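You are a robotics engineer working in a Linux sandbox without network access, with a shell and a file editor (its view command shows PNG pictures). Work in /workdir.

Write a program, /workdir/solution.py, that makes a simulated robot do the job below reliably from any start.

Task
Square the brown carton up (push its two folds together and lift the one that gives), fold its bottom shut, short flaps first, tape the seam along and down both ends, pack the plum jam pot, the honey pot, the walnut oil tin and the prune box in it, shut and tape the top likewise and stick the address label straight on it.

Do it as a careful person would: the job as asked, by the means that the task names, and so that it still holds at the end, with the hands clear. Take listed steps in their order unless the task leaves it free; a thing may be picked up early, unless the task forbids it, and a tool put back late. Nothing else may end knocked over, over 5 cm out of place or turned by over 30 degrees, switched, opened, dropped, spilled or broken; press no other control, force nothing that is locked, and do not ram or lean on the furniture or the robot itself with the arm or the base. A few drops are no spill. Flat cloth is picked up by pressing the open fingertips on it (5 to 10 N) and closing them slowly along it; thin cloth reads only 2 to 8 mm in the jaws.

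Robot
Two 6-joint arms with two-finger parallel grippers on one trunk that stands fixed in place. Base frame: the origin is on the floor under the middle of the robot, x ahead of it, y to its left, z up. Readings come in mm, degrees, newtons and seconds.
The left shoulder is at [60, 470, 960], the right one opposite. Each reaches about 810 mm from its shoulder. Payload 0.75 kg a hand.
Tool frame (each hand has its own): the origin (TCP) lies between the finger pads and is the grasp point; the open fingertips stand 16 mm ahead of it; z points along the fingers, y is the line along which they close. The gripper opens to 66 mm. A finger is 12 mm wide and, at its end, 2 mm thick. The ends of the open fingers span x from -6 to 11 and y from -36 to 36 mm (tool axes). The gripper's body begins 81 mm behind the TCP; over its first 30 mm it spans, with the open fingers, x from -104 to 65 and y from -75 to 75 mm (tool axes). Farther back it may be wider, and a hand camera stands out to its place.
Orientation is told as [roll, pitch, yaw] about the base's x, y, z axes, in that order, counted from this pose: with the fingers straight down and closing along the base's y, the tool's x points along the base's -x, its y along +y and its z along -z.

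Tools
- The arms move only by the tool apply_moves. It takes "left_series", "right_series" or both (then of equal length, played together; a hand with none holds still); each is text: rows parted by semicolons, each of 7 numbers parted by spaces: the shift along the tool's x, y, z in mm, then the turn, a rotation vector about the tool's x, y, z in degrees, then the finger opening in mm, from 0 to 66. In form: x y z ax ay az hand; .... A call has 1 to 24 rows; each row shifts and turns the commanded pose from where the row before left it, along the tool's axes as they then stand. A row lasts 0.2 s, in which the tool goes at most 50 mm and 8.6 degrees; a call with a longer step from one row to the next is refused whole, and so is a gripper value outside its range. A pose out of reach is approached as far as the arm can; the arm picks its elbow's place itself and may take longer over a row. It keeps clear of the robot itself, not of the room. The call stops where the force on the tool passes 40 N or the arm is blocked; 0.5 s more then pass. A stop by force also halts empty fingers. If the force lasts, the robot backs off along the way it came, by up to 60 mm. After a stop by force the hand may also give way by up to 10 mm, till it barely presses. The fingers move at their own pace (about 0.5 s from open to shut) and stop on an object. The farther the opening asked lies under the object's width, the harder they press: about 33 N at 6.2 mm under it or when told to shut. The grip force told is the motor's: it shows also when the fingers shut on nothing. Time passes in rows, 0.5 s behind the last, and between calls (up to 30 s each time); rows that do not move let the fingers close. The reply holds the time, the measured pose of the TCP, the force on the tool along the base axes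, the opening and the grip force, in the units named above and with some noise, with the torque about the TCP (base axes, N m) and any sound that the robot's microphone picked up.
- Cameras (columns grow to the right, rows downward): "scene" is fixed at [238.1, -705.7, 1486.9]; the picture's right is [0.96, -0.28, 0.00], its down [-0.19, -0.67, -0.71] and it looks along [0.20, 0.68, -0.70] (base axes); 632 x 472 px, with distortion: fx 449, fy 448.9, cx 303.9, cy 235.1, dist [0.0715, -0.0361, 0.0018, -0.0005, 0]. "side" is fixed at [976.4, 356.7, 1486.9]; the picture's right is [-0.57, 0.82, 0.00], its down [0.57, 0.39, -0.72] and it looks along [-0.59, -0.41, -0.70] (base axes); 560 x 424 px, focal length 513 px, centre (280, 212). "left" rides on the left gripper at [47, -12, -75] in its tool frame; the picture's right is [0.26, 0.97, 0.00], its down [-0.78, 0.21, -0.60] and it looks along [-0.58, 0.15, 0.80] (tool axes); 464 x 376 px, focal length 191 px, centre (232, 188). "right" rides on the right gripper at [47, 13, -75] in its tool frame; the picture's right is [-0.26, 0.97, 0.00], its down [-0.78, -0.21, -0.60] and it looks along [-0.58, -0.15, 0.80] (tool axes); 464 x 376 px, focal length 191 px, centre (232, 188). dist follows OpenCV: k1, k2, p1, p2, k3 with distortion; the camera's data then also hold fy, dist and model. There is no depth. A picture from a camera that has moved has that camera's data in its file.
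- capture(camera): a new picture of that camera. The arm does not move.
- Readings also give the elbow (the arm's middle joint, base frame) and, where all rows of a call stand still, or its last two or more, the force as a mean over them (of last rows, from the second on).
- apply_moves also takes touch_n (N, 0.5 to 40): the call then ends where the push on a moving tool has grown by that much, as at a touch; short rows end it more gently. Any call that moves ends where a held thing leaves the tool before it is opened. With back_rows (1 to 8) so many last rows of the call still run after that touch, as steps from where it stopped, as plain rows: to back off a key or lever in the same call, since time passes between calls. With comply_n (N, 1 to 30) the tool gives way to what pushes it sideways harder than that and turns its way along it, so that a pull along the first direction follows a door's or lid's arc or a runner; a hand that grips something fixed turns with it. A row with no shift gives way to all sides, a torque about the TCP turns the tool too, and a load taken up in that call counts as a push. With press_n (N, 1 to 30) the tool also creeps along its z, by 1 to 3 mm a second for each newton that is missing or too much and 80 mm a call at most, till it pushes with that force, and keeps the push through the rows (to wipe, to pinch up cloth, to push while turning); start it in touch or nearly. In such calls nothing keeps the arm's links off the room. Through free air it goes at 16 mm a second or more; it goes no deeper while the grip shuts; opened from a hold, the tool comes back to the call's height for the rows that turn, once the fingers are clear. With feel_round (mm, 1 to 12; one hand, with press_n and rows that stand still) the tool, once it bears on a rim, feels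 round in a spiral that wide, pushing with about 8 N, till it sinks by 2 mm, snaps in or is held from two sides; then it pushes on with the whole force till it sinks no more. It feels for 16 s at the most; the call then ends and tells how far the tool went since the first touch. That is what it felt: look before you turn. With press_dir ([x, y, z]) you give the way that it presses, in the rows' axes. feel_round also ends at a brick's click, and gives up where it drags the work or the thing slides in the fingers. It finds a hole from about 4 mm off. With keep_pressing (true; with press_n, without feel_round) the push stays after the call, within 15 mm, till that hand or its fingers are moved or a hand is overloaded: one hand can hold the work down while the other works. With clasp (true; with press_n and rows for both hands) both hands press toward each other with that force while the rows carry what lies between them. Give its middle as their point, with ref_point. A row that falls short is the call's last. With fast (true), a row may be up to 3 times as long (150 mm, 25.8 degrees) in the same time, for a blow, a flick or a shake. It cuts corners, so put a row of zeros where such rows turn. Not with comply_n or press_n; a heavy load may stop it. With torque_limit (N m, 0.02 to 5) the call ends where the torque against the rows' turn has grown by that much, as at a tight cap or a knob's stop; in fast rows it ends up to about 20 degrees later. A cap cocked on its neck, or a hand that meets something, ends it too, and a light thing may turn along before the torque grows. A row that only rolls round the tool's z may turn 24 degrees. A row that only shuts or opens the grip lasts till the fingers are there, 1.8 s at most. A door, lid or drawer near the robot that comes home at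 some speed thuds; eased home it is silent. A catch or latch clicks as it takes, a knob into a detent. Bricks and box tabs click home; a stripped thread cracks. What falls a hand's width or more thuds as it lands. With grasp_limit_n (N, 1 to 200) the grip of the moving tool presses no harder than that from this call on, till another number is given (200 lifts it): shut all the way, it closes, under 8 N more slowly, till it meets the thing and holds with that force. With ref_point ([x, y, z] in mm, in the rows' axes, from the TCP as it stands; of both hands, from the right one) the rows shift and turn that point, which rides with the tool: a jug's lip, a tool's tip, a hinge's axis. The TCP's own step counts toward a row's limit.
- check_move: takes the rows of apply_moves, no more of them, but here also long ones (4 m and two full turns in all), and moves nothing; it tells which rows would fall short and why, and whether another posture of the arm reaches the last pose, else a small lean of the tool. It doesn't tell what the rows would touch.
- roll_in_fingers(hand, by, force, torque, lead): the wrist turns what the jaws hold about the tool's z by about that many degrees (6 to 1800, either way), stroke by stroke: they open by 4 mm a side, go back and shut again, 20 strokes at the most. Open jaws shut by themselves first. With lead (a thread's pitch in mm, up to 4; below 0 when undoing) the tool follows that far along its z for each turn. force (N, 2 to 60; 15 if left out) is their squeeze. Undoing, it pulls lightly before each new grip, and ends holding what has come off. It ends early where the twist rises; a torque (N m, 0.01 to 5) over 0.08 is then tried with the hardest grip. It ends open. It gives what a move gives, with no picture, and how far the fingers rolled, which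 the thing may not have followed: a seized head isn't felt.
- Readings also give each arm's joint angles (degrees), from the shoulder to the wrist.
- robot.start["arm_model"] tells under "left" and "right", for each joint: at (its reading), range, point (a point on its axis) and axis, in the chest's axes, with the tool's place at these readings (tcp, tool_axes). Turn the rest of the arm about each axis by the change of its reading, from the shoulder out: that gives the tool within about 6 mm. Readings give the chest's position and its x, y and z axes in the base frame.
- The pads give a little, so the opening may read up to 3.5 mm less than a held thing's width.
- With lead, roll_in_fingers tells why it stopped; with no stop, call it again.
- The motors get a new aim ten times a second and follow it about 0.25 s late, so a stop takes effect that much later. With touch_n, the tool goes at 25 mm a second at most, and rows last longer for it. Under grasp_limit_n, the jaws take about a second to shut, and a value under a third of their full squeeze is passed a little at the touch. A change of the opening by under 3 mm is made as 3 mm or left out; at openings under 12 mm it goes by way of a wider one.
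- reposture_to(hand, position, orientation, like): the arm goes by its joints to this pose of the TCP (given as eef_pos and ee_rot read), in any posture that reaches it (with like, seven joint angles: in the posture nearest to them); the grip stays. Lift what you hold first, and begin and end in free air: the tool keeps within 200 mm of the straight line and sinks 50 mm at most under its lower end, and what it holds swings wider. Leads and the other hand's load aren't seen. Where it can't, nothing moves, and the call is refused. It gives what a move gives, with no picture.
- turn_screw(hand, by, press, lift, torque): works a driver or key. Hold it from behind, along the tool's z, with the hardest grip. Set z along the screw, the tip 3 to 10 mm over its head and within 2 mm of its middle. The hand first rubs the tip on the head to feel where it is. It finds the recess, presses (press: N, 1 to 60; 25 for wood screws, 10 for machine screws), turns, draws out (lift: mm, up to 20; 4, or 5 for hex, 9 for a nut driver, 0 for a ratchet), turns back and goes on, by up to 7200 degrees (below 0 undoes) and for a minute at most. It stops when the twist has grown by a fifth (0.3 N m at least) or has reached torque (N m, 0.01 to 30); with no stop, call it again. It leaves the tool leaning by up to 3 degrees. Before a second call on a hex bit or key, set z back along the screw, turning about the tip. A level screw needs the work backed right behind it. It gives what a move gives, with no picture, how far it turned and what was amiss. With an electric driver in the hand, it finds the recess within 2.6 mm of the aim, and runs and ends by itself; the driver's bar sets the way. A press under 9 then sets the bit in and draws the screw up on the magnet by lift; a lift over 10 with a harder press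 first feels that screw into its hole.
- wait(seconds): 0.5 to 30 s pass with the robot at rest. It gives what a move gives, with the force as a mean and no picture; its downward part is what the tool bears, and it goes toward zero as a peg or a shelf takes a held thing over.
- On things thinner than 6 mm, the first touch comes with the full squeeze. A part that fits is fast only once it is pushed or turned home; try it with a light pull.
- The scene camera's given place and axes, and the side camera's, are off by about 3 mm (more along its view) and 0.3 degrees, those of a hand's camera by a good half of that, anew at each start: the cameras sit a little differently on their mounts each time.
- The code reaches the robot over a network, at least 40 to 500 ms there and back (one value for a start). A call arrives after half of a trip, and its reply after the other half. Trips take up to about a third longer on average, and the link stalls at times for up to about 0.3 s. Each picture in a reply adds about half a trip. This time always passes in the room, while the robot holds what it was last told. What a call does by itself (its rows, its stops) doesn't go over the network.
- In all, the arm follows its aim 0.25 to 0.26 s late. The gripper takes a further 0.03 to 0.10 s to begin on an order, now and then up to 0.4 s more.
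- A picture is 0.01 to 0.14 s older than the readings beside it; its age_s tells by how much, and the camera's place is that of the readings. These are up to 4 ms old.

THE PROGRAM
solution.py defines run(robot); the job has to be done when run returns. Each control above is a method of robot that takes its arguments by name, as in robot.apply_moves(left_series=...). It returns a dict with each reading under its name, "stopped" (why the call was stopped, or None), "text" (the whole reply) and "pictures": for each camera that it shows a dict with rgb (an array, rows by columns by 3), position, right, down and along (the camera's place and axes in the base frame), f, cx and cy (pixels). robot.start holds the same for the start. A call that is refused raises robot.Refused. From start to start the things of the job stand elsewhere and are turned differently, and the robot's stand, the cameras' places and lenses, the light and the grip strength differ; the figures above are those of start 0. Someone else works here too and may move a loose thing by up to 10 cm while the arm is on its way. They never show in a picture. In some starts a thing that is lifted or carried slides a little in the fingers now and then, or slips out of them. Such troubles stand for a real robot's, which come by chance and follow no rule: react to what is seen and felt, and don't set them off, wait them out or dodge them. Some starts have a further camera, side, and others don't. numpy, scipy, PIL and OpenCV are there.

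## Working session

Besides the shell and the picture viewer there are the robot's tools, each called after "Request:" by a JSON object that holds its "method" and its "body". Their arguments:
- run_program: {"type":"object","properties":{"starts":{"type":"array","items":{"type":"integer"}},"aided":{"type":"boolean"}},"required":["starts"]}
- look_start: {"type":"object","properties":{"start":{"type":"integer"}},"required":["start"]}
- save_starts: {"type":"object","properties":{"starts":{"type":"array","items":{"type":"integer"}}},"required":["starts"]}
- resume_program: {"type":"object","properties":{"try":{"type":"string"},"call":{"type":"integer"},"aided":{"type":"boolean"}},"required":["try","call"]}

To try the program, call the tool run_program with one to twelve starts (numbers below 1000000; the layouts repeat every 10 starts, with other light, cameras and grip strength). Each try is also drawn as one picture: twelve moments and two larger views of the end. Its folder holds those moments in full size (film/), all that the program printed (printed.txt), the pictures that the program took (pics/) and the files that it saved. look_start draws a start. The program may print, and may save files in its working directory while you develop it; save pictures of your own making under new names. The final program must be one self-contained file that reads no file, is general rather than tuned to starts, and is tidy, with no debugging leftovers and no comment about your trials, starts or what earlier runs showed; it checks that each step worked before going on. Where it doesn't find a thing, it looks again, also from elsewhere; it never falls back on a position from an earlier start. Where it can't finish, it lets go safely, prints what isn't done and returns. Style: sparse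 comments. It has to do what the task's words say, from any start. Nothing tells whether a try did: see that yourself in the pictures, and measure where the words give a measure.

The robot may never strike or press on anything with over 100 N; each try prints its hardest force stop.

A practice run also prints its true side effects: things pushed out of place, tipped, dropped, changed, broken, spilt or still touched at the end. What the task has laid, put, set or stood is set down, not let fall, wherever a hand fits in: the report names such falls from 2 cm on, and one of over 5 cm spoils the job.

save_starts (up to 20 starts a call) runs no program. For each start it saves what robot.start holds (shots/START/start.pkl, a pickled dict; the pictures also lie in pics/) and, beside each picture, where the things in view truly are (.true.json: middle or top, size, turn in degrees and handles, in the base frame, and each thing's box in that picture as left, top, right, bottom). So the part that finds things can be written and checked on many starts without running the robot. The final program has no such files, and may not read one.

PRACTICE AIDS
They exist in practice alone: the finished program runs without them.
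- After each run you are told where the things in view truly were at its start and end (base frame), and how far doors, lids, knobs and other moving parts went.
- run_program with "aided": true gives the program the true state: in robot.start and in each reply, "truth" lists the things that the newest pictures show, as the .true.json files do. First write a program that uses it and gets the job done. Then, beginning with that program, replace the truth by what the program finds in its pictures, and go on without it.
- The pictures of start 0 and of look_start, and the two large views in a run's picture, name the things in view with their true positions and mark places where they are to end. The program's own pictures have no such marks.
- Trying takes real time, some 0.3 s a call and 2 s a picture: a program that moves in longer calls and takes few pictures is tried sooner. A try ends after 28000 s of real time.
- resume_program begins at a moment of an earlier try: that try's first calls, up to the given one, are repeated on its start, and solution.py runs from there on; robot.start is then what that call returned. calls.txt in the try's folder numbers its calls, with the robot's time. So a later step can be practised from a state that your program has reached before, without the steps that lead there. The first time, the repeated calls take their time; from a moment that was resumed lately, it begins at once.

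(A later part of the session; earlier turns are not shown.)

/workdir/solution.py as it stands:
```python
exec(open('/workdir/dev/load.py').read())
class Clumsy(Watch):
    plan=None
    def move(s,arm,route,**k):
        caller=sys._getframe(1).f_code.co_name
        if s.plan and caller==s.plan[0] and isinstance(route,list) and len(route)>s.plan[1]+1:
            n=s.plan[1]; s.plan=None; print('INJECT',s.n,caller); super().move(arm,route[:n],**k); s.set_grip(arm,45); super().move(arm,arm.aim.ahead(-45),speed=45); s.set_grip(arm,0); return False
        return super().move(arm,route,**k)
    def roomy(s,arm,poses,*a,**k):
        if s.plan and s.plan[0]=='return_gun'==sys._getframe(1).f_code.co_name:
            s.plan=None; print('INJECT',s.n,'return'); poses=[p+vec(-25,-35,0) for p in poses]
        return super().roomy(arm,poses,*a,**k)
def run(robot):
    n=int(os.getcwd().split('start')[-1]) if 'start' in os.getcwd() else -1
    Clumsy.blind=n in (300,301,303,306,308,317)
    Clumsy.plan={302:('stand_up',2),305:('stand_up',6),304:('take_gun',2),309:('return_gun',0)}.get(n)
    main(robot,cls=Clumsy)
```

```bash
cd /workdir && cp old/solution_092.py solution.py && ls runs/093_start308 | head -50; cat dev/vs.py; cat dev/job.py
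```

```text
arms.pkl
calls.txt
dev.txt
film
film.png
log.pkl
look0073.pkl
look0085.pkl
look0102.pkl
look0115.pkl
look0122.pkl
look0132.pkl
look0162.pkl
look0170.pkl
look0179.pkl
look0184.pkl
look0201.pkl
look0222.pkl
look0230.pkl
look0244.pkl
look0258.pkl
look0274.pkl
look0283.pkl
look0303.pkl
look0320.pkl
look0338.pkl
pics
printed.txt
solution.py
state_116.pkl
state_171.pkl
state_180.pkl
state_223.pkl
state_245.pkl
state_68.pkl
truth.pkl
v0004.pkl
v0008.pkl
v0011.pkl
v0014.pkl
v0017.pkl
v0020.pkl
v0023.pkl
v0026.pkl
v0029.pkl
v0032.pkl
v0035.pkl
v0039.pkl
v0042.pkl
v0045.pkl
# python dev/vs.py scale cols RUN_startN/n[,n..][:cams] ... -> tmp/a.png ; shows the views of the look that ends at call n (or view n itself), o suffix = overlay fit
import sys
exec(open('/workdir/dev/load.py').read())
sc,cols=float(sys.argv[1]),int(sys.argv[2]); ims=[]
for a in sys.argv[3:]:
    a,_,cams=a.partition(':'); run,ns=a.split('/')
    for n in ns.split(','):
        ov=n.endswith('o'); n=int(n.rstrip('o')); f=f'/workdir/runs/{run}/look{n:04d}.pkl'; d=pickle.load(open(f,'rb')) if os.path.exists(f) else dict(views=[n])
        for k in d['views']:
            v=load_view(f'/workdir/runs/{run}/v{k:04d}.pkl')
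            if cams and v.name not in cams: continue
            im=overlay(v,uc(d['fit']).edges(uc(d['guess'])),uc(d['fit']).boxes()) if ov else v.rgb[:,:,::-1].copy()
            if not v.arm:
                c=np.clip(v.project(vec(420,20,830)).astype(int),(170,138),np.array(im.shape[1::-1])-(170,138)); im=cv2.resize(im[c[1]-138:c[1]+138,c[0]-170:c[0]+170],(464,376),interpolation=cv2.INTER_CUBIC)
            cv2.putText(im,f"{run.replace('_start','/')} {k} {v.name}",(3,14),0,0.5,(255,255,0)); ims.append(im)
tile(ims,cols,scale=sc)
# Watch: the real Job, logging (against the truth if aided) into dev.txt. DryJob: no pictures, for dev/dry.py
import traceback,contextlib
def fc(c): return (c.pose.p,c.pose.R,c.shear,dict(c.folds),c.taped)
def uc(t): return Carton(Pose(t[0],t[1]),*t[2:])
def where(k=2):
    f=sys._getframe(k); o=[]
    while f and len(o)<2:
        if '/src/' in f.f_code.co_filename and f.f_code.co_name not in('look','expect','spot','come_to','look_again','<lambda>','<listcomp>'): o.append(f'{f.f_code.co_name}:{f.f_lineno}')
        f=f.f_back
    return o[0] if o else '?'
TRUE_NAME={'label':'address label','tape gun':'red tape gun'}
def true_place(T,name,guess):
    if name=='tape gun': return true_gun(T,guess)
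    t=T[TRUE_NAME.get(name,name)]; return Pose(vec(*t['centre'])-((THINGS[name].bulk[0][1][2])*Z if name in GOODS else 0),rot_z(guess.yaw+wrap(t['yaw']+90-guess.yaw,180)))
def cerr(c,t):
    d=t.pose.inv@c.pose.p; tilt=norm(to_rotvec(c.pose.R@t.pose.R.T)[:2]); yaw=to_rotvec(c.pose.R@t.pose.R.T)[2]
    f={f"{s[0]}{'t' if e>0 else 'b'}":round(v-t.folds[s,e]) for (s,e),v in c.folds.items() if abs(v-t.folds[s,e])>4}
    worst=max(norm(c.points()-t.points()))
    return worst,f"err{(c.pose.p-t.pose.p).round(1).tolist()} yaw{yaw:.1f} tilt{tilt:.0f} sh{c.shear-t.shear:.1f} {f or ''} worst{worst:.0f}"
def read_truth(run):
    o={}; f=open(f'/workdir/runs/{run}/truth.pkl','rb')
    while True:
        try: n,t=pickle.load(f); o[n]=t
        except EOFError: return o
class Watch(DevMixin,Job):
    hybrid=False; blind=False; gauge=Pose(); _recent=(); _seen={}; _match=None; known={}; _fits=0; _qs=()
    def call(s,control,**k):
        r=super().call(control,**k)
        if r.get('truth'): pickle.dump((s.n,s.truth),open('truth.pkl','ab'))
        if control=='capture' and r.get('truth'):
            s._seen={**s._seen,**s.truth}
            for n,t in s.truth.items():
                o=s.known.get(n)
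                if o and n in [*GOODS,'red tape gun','address label'] and norm(vec(*t['centre'])-o['centre'])>6 and s.left.grip>0 and s.right.grip>0: print('   MOVED',s.n,n,o['centre'],t['centre'],t['tilt'])
            s.known={**s.known,**s.truth}
        return r
    def view(s,camera,**k):
        v=super().view(camera,**k); s.keep(v); s._recent=[*s._recent[-30:],s.n]; return v
    def true(s,guess):
        if not any(n[:2] in('c','c ') for n in s._seen): return None
        t=true_carton(s._seen,guess.but(s.gauge.inv@guess.pose)); return t.but(s.gauge@t.pose)
    def accept(s,m,*a): s._match=m; s._qs=[*s._qs,m.quality]; return super().accept(m,*a)
    def watched(s,tag,g,f):
        before=s.carton; s._seen={}; n0=s.n; s._qs=[]; t0=time.process_time(); err=None
        try: ok=f()
        except Failure as e: err=e; ok=False
        t=s.true(g); m=s._match; w,e=cerr(s.carton,t) if t else (0,'')
        print(f"{tag}{s.n} {where(3)} {'' if ok is not False else 'UNSEEN '}q{'/'.join(f'{q:.2f}' for q in s._qs)} n{m.support:.0f} {e} {'BAD' if w>9 else ''}\n      {desc(t or s.carton)}")
        pickle.dump(dict(views=[n for n in s._recent if n>n0][-4:],before=fc(before),guess=fc(g),fit=fc(s.carton),true=t and fc(t),where=where(3)),open(f'look{s.n:04d}.pkl','wb'))
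        if err: raise err
        return ok
    def look(s,guess=None): return s.watched('L',guess or s.carton,lambda:Job.look(s,guess))
    def look_again(s,*g): return s.watched('AGAIN',g[0],lambda:Job.look_again(s,*g))
    def review(s,*flaps):
        b=s.carton; super().review(*flaps)
        for f in flaps:
            if b.folds[f]!=s.carton.folds[f]: print(f'REVISED{s.n} {where()} {f} {b.folds[f]:.0f}->{s.carton.folds[f]:.0f}')
    def perr(s,name):
        if TRUE_NAME.get(name,name) not in s.known: return ''
        P=s.places[name]; t=s.gauge@true_place(s.known,name,s.gauge.inv@P); return f"err{(P.p-t.p).round(1).tolist()} yaw{0 if 'pot' in name else wrap(P.yaw-t.yaw):.1f}"
    def spot(s,name,views,*a,**k):
        p=super().spot(name,views,*a,**k); print(f'S{s.n} {where()} {name}',(f'{p.p} {p.yaw:.0f} '+s.perr(name)) if p else 'UNSEEN'); return p
    def find_good(s,name):
        p=super().find_good(name); t=s.known.get(name); print(f'FOUND{s.n} {name} lie{GOODS[name].index(s.kinds[name])} {p.p} {p.yaw:.0f}',t and (s.gauge@vec(*t['centre']),t['yaw'],t['tilt'])); return p
    def lift(s,name,pick):
        print(f'   lift{s.n} {name} room{s.room(s.left,pick,120):.0f} at{pick.p} yaw{pick.yaw:.0f}'); return super().lift(name,pick)
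    def align(s,camera):
        super().align(camera); print('align',camera,camera in s.fixed and (s.fixed[camera].inv@vec(470,0,740)-vec(470,0,740)))
    def calibrate(s):
        print('cameras',list(s.fixed),'blind',s.blind)
        if s.blind: s.fixed.pop('side',None)
        return super().calibrate()
    def survey(s):
        t0=time.process_time(); super().survey()
        pickle.dump([(a.offsets,a.base.p,a.base.R,a.mount.p,a.mount.R) for a in s.arms],open('arms.pkl','wb'))
        if s.known:
            ns=[n for n in s.places if n!='tape gun']; A=np.array([true_place(s.known,n,s.places[n]).p for n in ns]); B=np.array([s.places[n].p for n in ns])
            mk=lambda x:Pose(vec(*x[:2],0)).turned(x[2]*Z,vec(470,0,0)); x=least_squares(lambda x:(mk(x)@A-B)[:,:2].ravel(),np.zeros(3),loss='soft_l1').x; s.gauge=mk(x); print('gauge',x,f'cpu{time.process_time()-t0:.0f}')
            s._seen=s.known; t=s.true(s.carton); print('   carton',cerr(s.carton,t)[1],desc(t))
        for n in s.places: print('  ',n,s.places[n].p,round(s.places[n].yaw),s.perr(n))
    def check_hold(s):
        L=s.left; s._seen={}
        try: return super().check_hold()
        finally:
            o=f"H{s.n} {where()} {s.hold.p} g{to_rotvec(s.hold.R@rot_z(180))[1]:.1f} w{L.width} roller{s.top.inv@(L.pose@s.hold.inv.p)}"
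            if 'red tape gun' in s._seen:
                g=s.gauge@true_gun(s._seen,s.gauge.inv@L.pose@s.hold.inv); h=g.inv@L.pose; o+=f" TRUE {h.p} {to_rotvec(h.R@rot_z(180))} roller{s.top.inv@g.p}"
            print(o)
    def set_grip(s,arm,width,**k):
        r=super().set_grip(arm,width,**k)
        if width==0: print(f'   grip{s.n} {where()} {arm.name[0]} w{arm.width}')
        return r
    def is_taped(s):
        r=super().is_taped(); faces=[Pose((a,0,2)) for a in (-80,0,80)]+[Pose((113.5*g,0,-18),rot_y(90*g)) for g in (1,-1)]
        print(f'TAPED{s.n}',r,[[round(float(x),2) for x in tape_shown(s.pictures,s.top@f)] for f in faces]); return r
    def bear(s,*a,**k):
        r=super().bear(*a,**k); print(f'   bear{s.n} {where()} {norm(s.left.pose@TIP-s.right.pose@TIP):.0f}' + ('' if r else ' LOST')); return r
    def bring_label(s):
        r=super().bring_label(); print(f'LABEL{s.n}',r and (r.p,round(r.yaw,1))); return r
def _logged(name,sub=False):
    def f(s,*a,**k):
        if sub: s.mark('- '+name)
        r=getattr(Job,name)(s,*a,**k)
        if r is not None and not r: print(f'FALSE{s.n} {name} {[x for x in a if isinstance(x,(str,int))]}')
        return r
    setattr(Watch,name,f)
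for _n in 'catch_flap raise_flap spread fold_short_flaps fold_first_flap fold_second_flap hold_seam lower_in'.split(): _logged(_n)
for _n in 'open_sleeve stand_up make_square slide fold_long_flaps take_gun run_tape return_gun roll_over pack press_seam'.split(): _logged(_n,True)
class DryJob(DevMixin,Job):
    def survey(s):
        T={}; layout=int(sys.argv[1])%10; s.fixed={}; s.places={}; s.kinds=dict(THINGS); s.contents=[]; s.carton=flat_carton(450,20)
        for f in _g.glob(f'/workdir/shots/{layout}/pics/*.true.json')+_g.glob(f'/workdir/shots/1{layout}/pics/*.true.json'):
            for t in json.load(open(f))['things']: T[t['name']]=t
        set_cal(s.arms,pickle.load(open('/workdir/dev/cal3.pkl','rb')))
        for a,q in zip(s.arms,SURVEY[[0,2]]): s.swing(a,q); a.camera=cam_aim(a,0*Z,Z,Y).inv
        c=T['brown carton']; s.assume(lying(*c['centre'][:2],c['yaw']+90))
        x,y,w={0:(724,195,5),5:(710,190,5),6:(703,182,0),7:(708,193,0),8:(708,175,-3),9:(690,187,4)}.get(layout,(692,186,0))
        s.note('tape gun',Pose.placing(vec(103,60.5,0),vec(x-5,y-12,769),rot_z(w)@np.column_stack([Y,X,-Z])))
        for n in [*GOODS,'label']: s.note(n,true_place(T,n,Pose()))
    def view(s,*a,**k): return None
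    def mark(s,tag=''): pass
def dry_stubs(G):
    class M:
        def __init__(s,views,shape,spread,*a,**k): s.values=s.doubt=np.zeros(len(spread)); s.quality=1; s.score=9; s.support=99
        def fit(s,starts=None): return s
    G['Match']=M; G['tape_shown']=lambda *a:[1]; G['Thing'].tint=lambda *a:1; G['identify']=lambda lies,*a:G['DROP'](lies)
def main(robot,first=0,last=99,resume=None,hybrid=False,steps=None,cls=None):
    dry=type(robot).__name__=='Fake'; cls=(cls if cls and issubclass(cls,DryJob) else DryJob) if dry else cls or Watch; t0=time.time(); out='all done'
    if dry: dry_stubs(globals())
    with contextlib.redirect_stdout(sys.stdout if dry else open('dev.txt','w',buffering=1)):
        b=cls.resume(robot,*resume) if resume and not dry else cls(robot)
        for k,(name,step) in enumerate(steps(b) if steps and not dry else b.steps()):
            if not (first<=k<=last or dry): continue
            try: step()
            except Exception as e:
                if dry: raise
                out=f'FAILED {name} at {b.n}: {e!r}'; print(out,''.join(traceback.format_tb(e.__traceback__)[-6:]))
                try: b.views(*b.arms)
                except Exception: pass
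                break
            b.mark(f'{k} {name} real{time.time()-t0:.0f} cpu{time.process_time():.0f}')
        b.clear_hands()
    print(out); return b
```

```bash
cd /workdir && cat src/c_edges.py && sed -n '/def carton_match/,$p' src/d_things.py
```

```text
def ramp(value, low, high):
    return np.clip((value - low) / (high - low), 0, 1)


def tones(rgb):
    """Logarithms of brightness, red over green and green over blue."""
    red, green, blue = np.moveaxis(np.log(rgb[..., :3] + 12.0), -1, 0)
    return green, red - green, green - blue


# How much a colour looks like that of a thing, from its tones.
COLOURS = {'card': lambda light, red, yellow: ramp(red, 0.13, 0.24) * ramp(yellow, 0.25, 0.38) * ramp(red - yellow, 0.2, 0.05),
           'plum': lambda light, red, yellow: ramp(red - yellow, 0.1, 0.4) * ramp(yellow, 0.3, 0.1) * ramp(light, 4.7, 4.2),
           'honey': lambda light, red, yellow: ramp(yellow - red, 0.45, 0.8) * ramp(red, 0.1, 0.25),
           'green': lambda light, red, yellow: ramp(red, -0.02, -0.14) * ramp(yellow, 0.25, 0.4),
           'blue': lambda light, red, yellow: ramp(yellow, 0.02, -0.15) * ramp(red, 0.25, 0.1),
           'red': lambda light, red, yellow: ramp(red - yellow, 0.08, 0.25) * ramp(red, 0.25, 0.4),
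           'white': lambda light, red, yellow: ramp(light, 4.5, 4.9) * ramp(yellow, 0.32, 0.22) * ramp(red, 0.3, 0.2),
           'any': lambda light, red, yellow: np.ones_like(light)}


def outline(corners, step=18):
    """Pieces of a convex polygon's border: middle, half length and the way to its inside."""
    pieces = []
    for a, b in zip(corners, np.roll(corners, -1, 0)):
        count = int(np.ceil(norm(b - a) / step))
        inward = np.mean(corners, 0) - a
        inward = unit(inward - unit(b - a) * (inward @ unit(b - a)))
        pieces += [(a + (b - a) * (k + 0.5) / count, (b - a) / count / 2, inward) for k in range(count)]
    return np.array(pieces)


def rectangle(length, width, centre=0 * Z, step=18):
    return outline(centre + vec((1, 1, 0), (-1, 1, 0), (-1, -1, 0), (1, -1, 0)) * (length / 2, width / 2, 0), step)


def circle(radius, centre=0 * Z, count=24):
    return outline(np.array([centre + radius * heading(angle) for angle in np.arange(count) * 360 / count]), radius)


def cuboid(size, centre):
    """Edges and box of a block."""
    faces = [rectangle(*size[:2], centre + side * size[2] / 2 * Z) for side in (1, -1)]
    return np.vstack(faces), [(Pose(centre), size / 2)]


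def placed(pose, edges):
    return edges @ pose.R.T + vec(1, 0, 0)[:, None] * pose.p


def hidden(points, eye, boxes):
    """Which of the points lie behind one of the boxes."""
    covered = np.zeros(len(points), bool)
    for frame, half in boxes:
        origin, ends = frame.inv @ eye, frame.inv @ (points + 4 * unit(eye - points))
        crossings = (vec(-1, 1)[:, None, None] * (half - 1) - origin) / (ends - origin + 1e-9)
        covered |= np.maximum(crossings.min(0).max(1), 0) < np.minimum(crossings.max(0).min(1), 1)
    return covered


def probe(view, edges, boxes, colour, reach):
    """Looks across the edges that are in sight for steps in colour.

    Gives their indices, the direction across each, the size of a pixel there, the offsets tried and the evidence at these."""
    middle, along, inward = edges.transpose(1, 0, 2)
    ray = middle - view.pose.p
    across, pixel = np.cross(unit(ray), along), np.abs(ray @ view.pose.R[:, 2]) / view.lens[0, 0]
    seen = (norm(across) > pixel) & (view.sample(view.image, middle[None])[0, :, 3] > 0)
    seen[seen] = ~hidden(middle[seen], view.pose.p, boxes)
    if not seen.any():
        return None
    across = unit(across[seen] * np.copysign(1, (across * inward).sum(1))[seen, None])
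    middle, along, pixel = middle[seen], along[seen], pixel[seen]
    step = np.maximum(reach / 24, 0.45 * pixel)
    offsets, gap = step[:, None] * np.arange(-24, 25), np.maximum(1.2 * pixel, step)[:, None]
    sides = []
    for shift in (offsets + gap, offsets - gap, offsets + 2.2 * gap):
        line = middle[:, None] + shift[..., None] * across[:, None]
        sides.append(np.mean([view.sample(view.image, line + share * along[:, None]) for share in (-0.75, -0.25, 0.25, 0.75)], 0))
    contrast = sum((gain * (inner - outer)) ** 2 for gain, inner, outer in zip((5, 18, 10), tones(sides[0]), tones(sides[1])))
    peak = contrast >= ndimage.maximum_filter1d(contrast, 3, axis=1)
    evidence = peak * contrast / (contrast + 1) * (0.15 + 0.85 * COLOURS[colour](*tones(sides[2])))
    usable = np.minimum(sides[0][..., 3], sides[1][..., 3]) > 250
    return np.flatnonzero(seen), across, pixel, offsets, np.where(usable, evidence, 0), usable


class Match:
    """Fits a shape to the edges in pictures. shape(values) gives its edges and its boxes; values start from zero."""

    def __init__(self, views, shape, spread, colour='any', slack=1.5):
        self.views, self.shape, self.spread, self.colour = views, shape, np.array(spread, float), colour
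        self.slack = slack
        self.centre = self.values = np.zeros(len(spread))
        self.random = np.random.default_rng(0)
        self.score, self.quality, self.support, self.doubt = 0.0, 0.0, 0.0, self.spread

    def measure(self, reach):
        edges, boxes = self.shape(self.values)
        slopes = np.stack([(self.shape(self.values + 0.1 * step)[0] - edges)[:, 0] / 0.1 for step in np.eye(len(self.values))], -1)
        found = [each for view in self.views for each in [probe(view, edges, boxes, self.colour, reach)] if each]
        if not found:
            return False
        index, across, self.pixel, self.offsets, self.evidence, self.usable = map(np.concatenate, zip(*found))
        self.slopes = np.einsum('ni,nik->nk', across, slopes[index])
        return True

    def search(self, reach, blur, share=1.0):
        """Takes the best of many random changes. Returns its score."""
        if not self.measure(reach):
            return 0.0
        width = (blur + self.pixel)[:, None, None]
        nearness = np.maximum(1 - ((self.offsets[:, :, None] - self.offsets[:, None]) / width) ** 2, 0)
        scores = np.where(self.usable, (self.evidence[:, None] * nearness).max(2), 0.3)
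        scores[:, [0, -1]] = 0.15
        step, rows, best = self.offsets[:, 25], np.arange(len(scores)), np.zeros(len(self.values))
        for stage in range(8):
            changed = self.random.random((500, len(best))) < (np.arange(len(best)) < 3 if stage < 2 else 0.35)
            tries = best + changed * self.random.normal(size=changed.shape) * self.spread * share * (1.2 if stage < 4 else 0.4)
            tries[0] = best
            cells = np.clip(np.rint(tries @ self.slopes.T / step) + 24, 0, 48).astype(int)
            total = scores[rows, cells].sum(1) - 0.6 * (((self.values + tries - self.centre) / self.spread) ** 2).sum(1)
            best = tries[total.argmax()]
        self.values = self.values + best
        return total.max() - 0.3 * len(rows)

    def polish(self, blur):
        if not self.measure(6):
            return
        change = np.zeros(len(self.values))
        for width in np.linspace(2 * blur, blur, 5):
            misses = self.offsets - (self.slopes @ change)[:, None]
            pulls = self.evidence ** 2 * np.exp(-0.5 * (misses / (width + 0.6 * self.pixel[:, None])) ** 2)
            trust = pulls.sum(1) / (pulls.sum(1) + 0.1)
            weights = trust / (self.slack + self.pixel) ** 2
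            normal = (self.slopes.T * weights) @ self.slopes + np.diag(self.spread ** -2)
            wanted = (pulls * misses).sum(1) / (pulls.sum(1) + 1e-9)
            change += np.linalg.solve(normal, self.slopes.T @ (weights * wanted) - (self.values + change - self.centre) / self.spread ** 2)
        self.values, self.doubt = self.values + change, np.sqrt(np.linalg.inv(normal).diagonal())
        self.support = trust.sum()
        self.quality = self.support / (len(trust) + 3)

    def fit(self, starts=None):
        """Searches round each start, which sets the first values, and refines the most promising."""
        tried = []
        for start in [[]] if starts is None else starts:
            self.centre = self.values = np.r_[start, np.zeros(len(self.spread) - len(start))]
            tried.append((self.search(34, 5), self.centre, self.values))
        refined = []
        for _, self.centre, self.values in sorted(tried, key=lambda each: -each[0])[:3]:
            self.search(24, 4, 0.6)
            refined.append((self.search(12, 2.5, 0.3), self.centre, self.values))
        self.score, self.centre, self.values = max(refined, key=lambda each: each[0])
        for blur in (1.2, 0.8):
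            self.polish(blur)
        return self


def spots(views, colour, height, region, size, count=4):
    """Places on a level plane where the pictures agree on a patch of this colour and about this size."""
    grid = block(*region, (height, height), step=2)
    grid = grid.reshape(-1, (grid[:, 0] == grid[0, 0]).sum(), 3)
    votes, weights = 0.0, 0.05
    for view in views:
        seen, ray = view.sample(view.image, grid), grid - view.pose.p
        weight = (seen[..., 3] > 250) * (ray[..., 2] / norm(ray)) ** 2 * 250 / norm(ray)
        votes, weights = votes + weight * COLOURS[colour](*tones(seen)), weights + weight
    inner, outer = (ndimage.gaussian_filter(votes / weights, size * share / 2) for share in (0.3, 0.9))
    score = inner - outer
    peaks = np.argwhere((score == ndimage.maximum_filter(score, 15)) & (score > 0.06))
    return [grid[i, j] for i, j in sorted(peaks, key=lambda peak: -score[tuple(peak)])[:count]]
def carton_match(views, guess, spread, starts=None):
    """Fits the carton's place, turn, shear and folds."""
    lowest = lambda carton: min(carton.wall(side).p[2] for side in LONG)

    def changed(values):
        x, y, yaw, shear = values[:4]
        folds = {flap: fold + change for (flap, fold), change in zip(guess.folds.items(), values[4:])}
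        carton = guess.but(Pose(guess.pose.p, rot_z(yaw) @ guess.pose.R), guess.shear + shear, folds)
        return carton.but(carton.pose + vec(x, y, lowest(guess) - lowest(carton)))

    def shape(values):
        carton = changed(values)
        return carton.edges(guess), carton.boxes()

    match = Match(views, shape, spread, 'card').fit(starts)
    match.carton = changed(match.values)
    return match


def flap_match(views, carton, flap, folds):
    """Fits the fold of one flap, starting from each of these angles."""
    def shape(values):
        folded = carton.but(folds={flap: values[0]})
        return placed(folded.flap(*flap), PANEL_EDGES[flap[0] in LONG][1]), folded.boxes()

    return Match(views, shape, [7], 'card').fit([[fold] for fold in folds])


def flat_carton(x, y):
    carton = Carton(Pose(R=axes(X, x=Y)), 2)
    return carton.but(carton.pose + vec(x, y, TABLE + 2) - carton.wall('front').p)
```

```bash
cd /workdir && python dev/vs.py 0.9 3 093_start308/283o,303o,320o && cp tmp/a.png tmp/b.png && python dev/vs.py 0.9 3 093_start308/338o && cat runs/093_start308/printed.txt | head; sed -n '285,342p' runs/093_start308/calls.txt | cut -c1-150
```

```text
FAILED shut the bottom at 338: Failure('the carton is not to be seen')
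285 407.0 s apply_moves
286 410.3 s apply_moves
287 415.3 s apply_moves
288 416.4 s apply_moves
289 417.6 s apply_moves
290 419.1 s apply_moves
291 420.2 s apply_moves
292 421.5 s apply_moves
293 422.7 s apply_moves
294 423.7 s apply_moves
295 424.8 s apply_moves
296 425.9 s apply_moves
297 426.9 s apply_moves
298 428.0 s apply_moves
299 429.2 s apply_moves
300 430.3 s apply_moves
301 430.5 s capture
302 430.7 s capture
303 430.9 s capture
304 437.5 s apply_moves
305 438.3 s apply_moves
306 439.8 s apply_moves
307 440.9 s apply_moves
308 442.1 s apply_moves
309 443.1 s apply_moves
310 444.2 s apply_moves
311 445.3 s apply_moves
312 446.3 s apply_moves
313 447.4 s apply_moves
314 448.5 s apply_moves
315 449.5 s apply_moves
316 450.6 s apply_moves
317 451.7 s apply_moves
318 451.8 s capture
319 452.0 s capture
320 452.3 s capture
321 458.8 s apply_moves
322 461.1 s apply_moves
323 463.7 s apply_moves
324 468.8 s apply_moves
325 470.0 s wait
326 470.1 s capture
327 470.3 s capture
328 470.6 s capture
329 477.3 s apply_moves
330 478.5 s wait
331 478.6 s capture
332 478.9 s capture
333 479.1 s capture
334 485.5 s apply_moves
335 486.7 s wait
336 486.8 s capture
337 487.0 s capture
338 487.3 s capture
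339 490.9 s capture
340 491.2 s capture
341 491.4 s capture
342 492.9 s apply_moves
```

View /workdir/tmp/b.png

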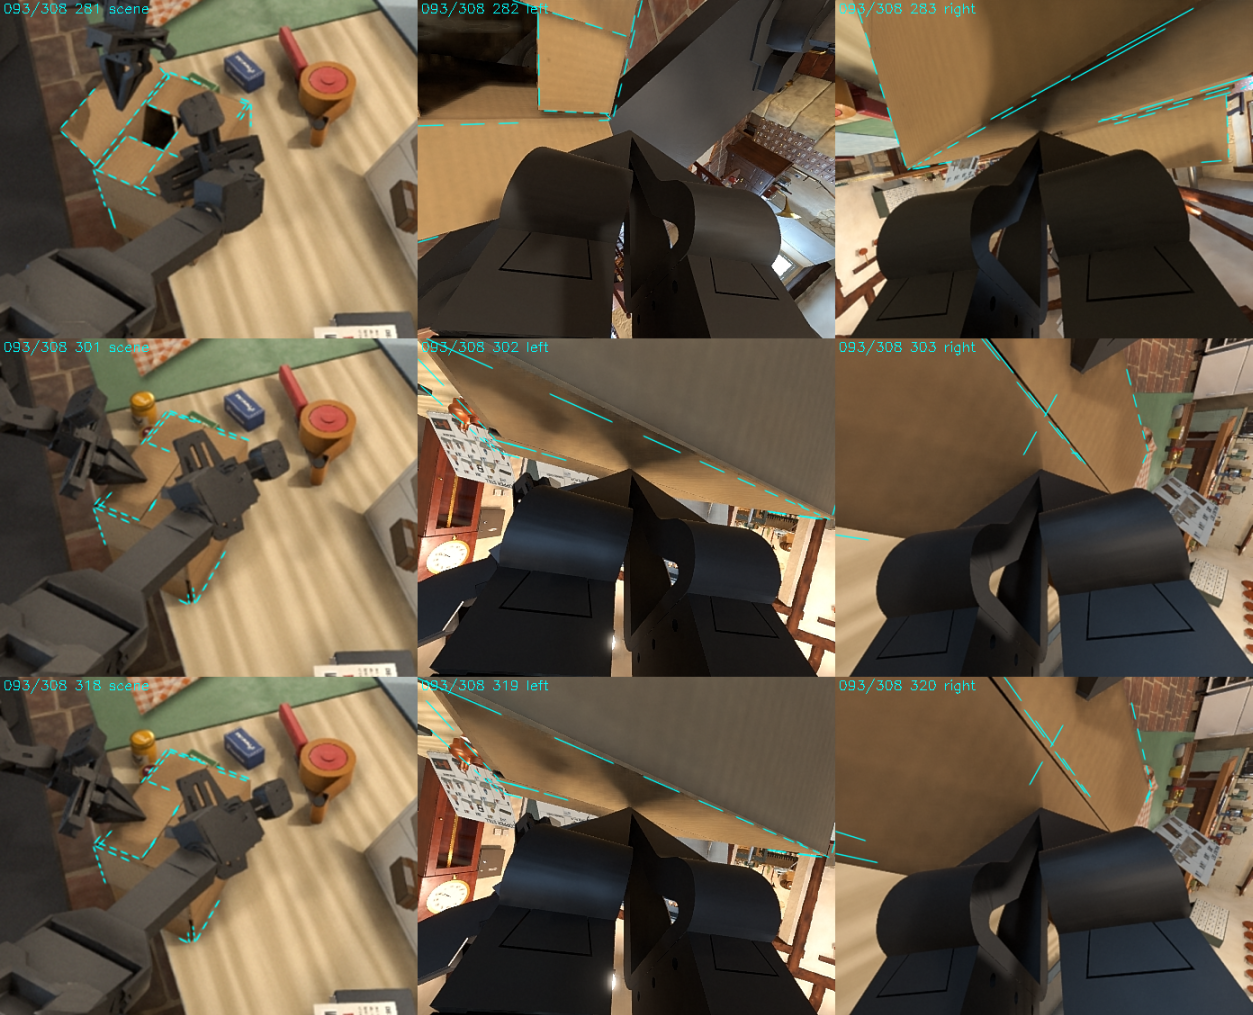

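View /workdir/tmp/a.png

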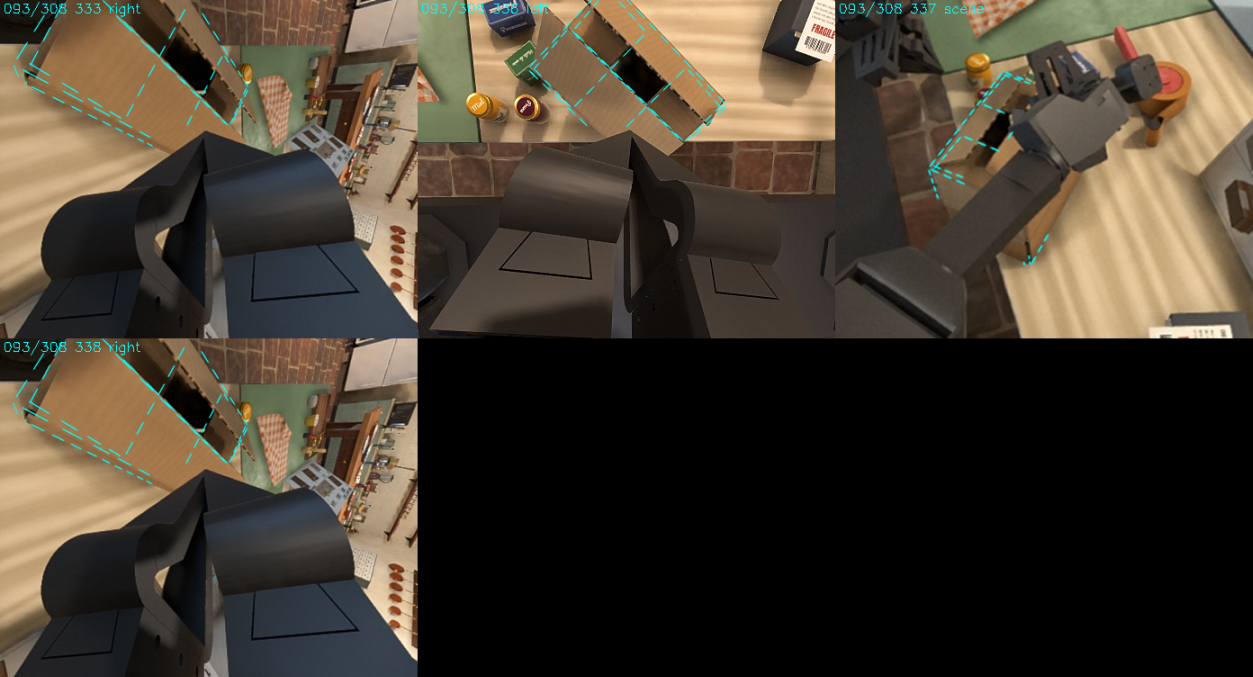

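```bash
cd /workdir && for s in 300 301 303 306 308 317; do echo == $s; grep -E "^(L|AGAIN)[0-9]+ .*q0\.[0-3]|^(L|AGAIN)[0-9]+ .*q0\.4[0-4]|FALSE|AGAIN|UNSEEN|REVISED|TAPED" runs/093_start$s/dev.txt | cut -c1-190; done
```

```text
== 300
TAPED413 True [[0.77], [0.79], [0.84], [0.62], [0.77]]
TAPED793 True [[0.78, 0.76, 0.44], [0.78, 0.73], [0.81, 0.66], [0.55], [0.74]]
== 301
TAPED406 True [[0.78], [0.79], [0.81], [0.66], [0.75, 0.78]]
TAPED787 True [[0.78, 0.8, 0.43], [0.78, 0.75], [0.79, 0.7], [0.59], [0.75, 0.74]]
== 303
L308 fold_second_flap:131 q0.42/0.42 n45 err[1.4, 2.5, 0.2] yaw0.0 tilt0 sh1.2  worst5 
TAPED418 False [[0.76], [0.8], [0.81], [], [0.79, 0.8]]
TAPED525 True [[0.76], [0.8], [0.81], [0.63], [0.78, 0.8]]
TAPED902 True [[0.78, 0.77, 0.43], [0.77, 0.74], [0.79, 0.69], [0.58], [0.81, 0.79]]
== 306
TAPED420 True [[0.73], [0.72, 0.73], [-0.45, 0.68], [0.65], [0.8]]
L446 roll_over:117 q0.43/0.43 n44 err[0.7, 0.2, 0.1] yaw-0.5 tilt0 sh-0.0  worst3 
TAPED799 True [[0.71, 0.78, 0.54], [0.74, 0.74], [0.67], [0.56], [0.79]]
== 308
L184 take_flap:33 q0.39/0.39 n47 err[0.3, -0.5, 0.1] yaw0.4 tilt0 sh-0.3 {'rb': 5} worst7 
L274 fold_first_flap:116 q0.35/0.35 n21 err[-1.1, -1.5, 0.2] yaw-0.1 tilt0 sh0.0 {'lb': -6, 'rb': -6} worst9 BAD
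L303 fold_second_flap:131 q0.33/0.33 n34 err[0.9, -3.5, 0.2] yaw-0.2 tilt0 sh0.1  worst5 
FALSE304 fold_second_flap []
L320 fold_second_flap:131 q0.32/0.32 n36 err[-2.9, -0.5, 0.2] yaw-0.1 tilt0 sh0.1 {'bt': -4} worst5 
FALSE321 fold_second_flap []
AGAIN338 fold_long_flaps:152 UNSEEN q0.34/0.34/0.38 n64 err[-4.9, -1.2, 0.2] yaw-0.5 tilt0 sh-0.0 {'fb': 37, 'bb': 39} worst52 BAD
    def look_again(s,*g): return s.watched('AGAIN',g[0],lambda:Job.look_again(s,*g))
    def look_again(s,*g): return s.watched('AGAIN',g[0],lambda:Job.look_again(s,*g))
== 317
TAPED416 True [[0.65], [0.5, 0.73], [0.69], [0.59], [0.78]]
TAPED799 True [[0.64, 0.74, 0.49], [0.39, 0.72], [0.65], [0.53], [0.78]]
```

```bash
cd /workdir && for s in 302 304 305 307 309 310; do echo == $s; grep -E "^(L|AGAIN)[0-9]+ .*q0\.[0-3]|^(L|AGAIN)[0-9]+ .*q0\.4[0-4]|FALSE|AGAIN|UNSEEN|REVISED" runs/093_start$s/dev.txt | cut -c1-170; done
```

```text
== 302
AGAIN191 stand_up:146 q0.68 n187 err[0.0, -0.9, 0.3] yaw0.2 tilt0 sh0.6 {'rb': 7} worst10 BAD
FALSE191 stand_up []
S594 close_in:145 plum jam pot UNSEEN
== 304
FALSE357 take_gun []
S545 close_in:145 plum jam pot UNSEEN
== 305
AGAIN192 stand_up:146 q0.69 n183 err[-0.5, -0.1, -0.2] yaw0.3 tilt0 sh-0.0  worst2 
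FALSE192 stand_up []
== 307
== 309
== 310
REVISED257 fold_short_flaps:79 ('right', -1) 60->59
```

```bash
cd /workdir && cat src/i_tape.py
```

```text
GUN_WEIGHT = 4.5
HANDLE_WIDTH = 21.8
USUAL_HOLD = Pose((183, 33.5, 2), rot_y(-41) @ rot_z(180))


def tape_shown(views, face):
    """By how much the middle of a face is more orange than its sides, in each picture that shows it."""
    patches = face @ (block((-8, 8), (-12, 12), (0, 0), step=3) + np.outer((0, 45, -45), Y)[:, None])
    for view in views:
        seen = view.sample(view.image, patches)
        chroma, free = sum(tones(seen)[1:]), seen[..., 3] > 250
        if unit(view.pose.p - face.p) @ face.R[:, 2] > 0.2 and free[0].mean() > 0.3 and free[1:].mean() > 0.15:
            yield np.median(chroma[0][free[0]]) - np.median(chroma[1:][free[1:]])


class Taping:
    gun_home = None

    def gun_routes(self, gun):
        grasps = [gun @ Pose((182, 33.5, -1), rot_x(-lean) @ rot_y(-slant) @ rot_z(180))
                  for slant in (36, 29, 22) for lean in (18, 15, 21, 12, 24, 9, 27, 30)]
        grasp = self.roomy(self.left, grasps, 22, elbow=44)[0]
        return [[grasp.ahead(-60) + 20 * Z, grasp]]

    def holds_gun(self):
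        return 15 < self.left.width < 28

    def pried(self):
        """By how many degrees a push on the roller has levered the handle askew between the pads."""
        return 3.8 * max(0, self.left.width - HANDLE_WIDTH)

    def flexed(self, hold):
        """The hold as the fixed cameras see it, which takes in how the wrist bends under the gun."""
        def shape(values):
            turned = Pose(hold.p + values[2:], rot_z(values[1]) @ rot_y(values[0]) @ hold.R)
            edges, boxes = THINGS['tape gun'].at(self.left.pose @ turned.inv)
            return edges, boxes + self.carton.boxes()

        match = Match(self.views(), shape, (1.25, 1 + self.pried() / 2, 2, 2, 2), slack=1).fit()
        return Pose(hold.p + match.values[4] * Z, rot_y(match.values[0]) @ hold.R) if match.quality > 0.4 and match.support > 12 else hold

    def check_hold(self):
        """Sees how the gun lies in the fingers, where it may have turned, or slid along or across its handle."""
        left, last = self.left, self.hold
        require(self.holds_gun(), 'the tape gun has slipped out of the hand')
        hold = lambda values: Pose(vec(last.p[0], *USUAL_HOLD.p[1:]) + values[3:],
                                   rot_z(values[1]) @ rot_x(values[2]) @ rot_y(values[0]) @ last.R)
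        shape = lambda values: THINGS['tape gun'].at(left.pose @ hold(values).inv)
        views, turns = [self.view('left', whole=True)], list(itertools.product((0, 12, -12), {self.pried(), -self.pried()}))
        matches = (Match(views, shape, (8, 2, 2, 4, 1, 2), slack=0.3).fit([(*turn, 0, along, 0, across) for turn in turns])
                   for along in (0, 10, 20) for across in (0, -8))
        match = max(matches, key=lambda match: match.score * match.quality)
        left.unload()
        if match.quality > 0.55:
            self.hold = self.flexed(Pose(hold(match.values).p, rot_y(match.values[0] - 1) @ last.R))
        left.load, left.push_at = self.hold.inv @ GUN, self.hold.inv.p

    def drop_grip(self):
        left = self.left
        self.move(left, (left.aim + left.lag, 45, 0 * Z), rest=3)
        left.unload()
        self.move(left, [left.aim.ahead(-30), left.aim.ahead(-60) + 30 * Z], speed=12)

    def take_gun(self):
        left = self.left
        left.grip = 44
        self.find('tape gun')
        grasp = self.close_in(left, 'tape gun', self.gun_routes, wrist=1)[1]
        self.gun_home = self.gun_home or self.places['tape gun']
        self.move(left, [grasp.ahead(-45), grasp.ahead(-15)], speed=12)
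        self.settle({left: grasp}, tolerance=2)
        self.set_grip(left, 0)
        self.hold = USUAL_HOLD
        if self.holds_gun():
            left.load = self.hold.inv @ GUN
            inward = (left.shoulder - grasp.p) * vec(1, 1, 0)
            drawn = lambda reach, up: grasp + unit(inward) * max(0, norm(inward) - reach) + up * Z
            # The shoulder cannot lift the gun at full stretch.
            self.move(left, [(drawn(615, 8), 0, Z), (drawn(604, 35), 0, GUN_WEIGHT * Z), drawn(598, 80), drawn(560, 200)], speed=10)
        if not self.holds_gun():
            self.drop_grip()
        return self.holds_gun()

    def rolling(self, along, up, slope, forward=0.0, upward=0.0):
        """Waypoint with the roller's axle at this place by the seam and the gun's handle rising at this slope."""
        gun = self.top @ Pose((along, 0, up + 2), rot_x(90) @ rot_z(slope))
        return gun @ self.hold, 0, self.top.R @ vec(forward, 0, GUN_WEIGHT + upward)

    def roll(self, *stations, give=None):
        """Along the direction `give` the aim stays with the roller, so that it bears with the station's push alone."""
        left, roller = self.left, self.hold.inv.p
        for pose, grip, push in (self.rolling(*station) for station in stations):
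            if give is not None:
                levered = sind(self.pried()) * norm(np.cross(left.pose.R @ roller, give)) * np.sign(push @ give)
                pose += give * np.clip((left.pose @ roller - pose @ roller) @ give - levered, -16, 16)
                left.lag -= give * (left.lag @ give)
            self.lead({left: (pose, grip, push)}, free=give)

    def tape_near_end(self):
        left, right, seam = self.left, self.right, self.top.R[:, 0]
        self.travel(left, [self.rolling(*station)[0] for station in
                           ((-150, -42, 95), (-124, 0, 90), (-110, 22, 85), (0, 12, 80), (110, 12, 60), (124, -40, 25))], wrist=1)
        self.check_hold()
        self.settle({left: self.rolling(-140, -47, 95)[0]}, tolerance=2.5)
        self.roll((-127, -47, 95), (-123, -47, 95, 3))
        self.roll((-124, -47, 95, 6), *[(-124, up, 95, 6.5, 2) for up in (-45, -33, -20, -8)], (-124, 1, 95, 5, 2), give=seam)
        self.roll((-122, 8, 94, 1, 2))
        self.check_hold()
        self.roll((-118, 17, 92, 1, 2), (-108, 20, 90, 1, 1), (-98, 14, 88, 1, -3))
        self.roll((-94, 12, 88, 2, -7), (-80, 12, 88, 2, -7), give=Z)
        self.check_hold()
        self.move(right, [(right.aim + 25 * Z, OPEN, 0 * Z), right.aim.ahead(-50) + vec(50, -60, 20)], speed=15)

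    def tape_far_end(self):
        left, right, seam = self.left, self.right, self.top.R[:, 0]
        self.approach(right, 0, [self.anchoring(-50, 50), self.anchoring(-50, 0)])
        self.look(self.carton.but(taped=(self.end,)))
        self.check_hold()
        self.lead({right: [self.anchoring(-50, 22), (self.anchoring(-50, 6), 0, -4 * Z)]})
        self.press({right: -11 * Z})
        self.roll((98, 12, 60, 2, -6), (108, 12, 54, 2, -6), give=Z)
        self.roll((120, 13, 44, 2, -2), (134, 6, 35, 1, -1), (134, -9, 31, 0, -1), (126, -11, 30, -1, -1))
        self.roll((124, -10, 30, -4), *[(124, up, 30, -7, -1) for up in (-8, -19, -31, -42)], give=seam)
        self.check_hold()
        self.move(left, [self.rolling(*station) for station in ((150, -42, 35), (185, -25, 42), (180, 55, 42))], speed=10)
        self.back_off(right)

    def run_tape(self):
        self.tape_near_end()
        self.roll(*[(along, 12, slope, 2, -7) for along, slope in ((-55, 85), (-28, 85), (0, 85), (30, 80), (60, 72), (85, 66))], give=Z)
        self.tape_far_end()

    def return_gun(self):
        """Returns whether the gun has come to lie where it was found."""
        left, middle = self.left, THINGS['tape gun'].bulk[0][0]
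        self.check_hold()
        places = [self.gun_home @ Pose(-shift * Y, rot_z(-turn)) @ Pose(self.hold.p, rot_x(-lean) @ self.hold.R)
                  for lean in range(6, 28, 3) for turn in (0, 3, 6) for shift in (0, 8, 16)]
        place = self.roomy(left, places, 16)[0]
        self.travel(left, [place + 120 * Z, place], wrist=1)
        self.lead({left: [place + up * Z for up in (60, 30, 14, 6)]})
        self.move(left, (place + left.lag, 0, 0 * Z), rest=1)
        self.drop_grip()
        seen = self.spot('tape gun', [self.view('left')]) or self.find('tape gun')
        return (seen @ middle).is_near(self.gun_home @ middle, 42, 22)

    def is_taped(self):
        """Looks at both ends and at the seam."""
        self.assume(self.carton.but(taped=(self.end,)))
        self.come_to_ends()
        faces = [Pose((along, 0, 2)) for along in (-80, 0, 80)] + [Pose((113.5 * sign, 0, -18), rot_y(90 * sign)) for sign in (1, -1)]
        shown = lambda face: max(tape_shown(self.pictures, self.top @ face), default=0) > 0.2
        for face in (faces[1], faces[2], faces[0]):
            if not shown(face):
                self.pictures.append(self.peer(self.left, self.top @ face.p, 230))
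        return all(map(shown, faces))

    def press_seam(self):
        """Holds the carton for another strip of tape."""
        self.centre()
        self.park(self.left)
        if self.expect(90, *LONG):
            self.approach(self.right, OPEN, [self.holding(0, up, OPEN, 0)[0] for up in (60, 5)])
            self.lead({self.right: [self.holding(0, 25, OPEN, 0), self.holding(0, 7, OPEN, 6)]})
            self.press({self.right: -20 * Z}, rest=1)
        else:
            persist(self.fold_long_flaps, 'the long flaps do not fold')

    def tape(self):
        for attempt in range(3):
            if attempt:
                self.press_seam()
            persist(self.take_gun, 'the tape gun does not stay in the hand')
            try:
                self.run_tape()
            except Failure:
                self.move(self.left, (self.left.aim.ahead(-30) + 50 * Z, 0, GUN_WEIGHT * Z), speed=10)
                self.back_off(self.right)
            require(self.return_gun() or self.take_gun() and self.return_gun(), 'the tape gun is not back in its place')
            if self.is_taped():
                return
        raise Failure('the tape does not show along the seam and down both ends')
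```

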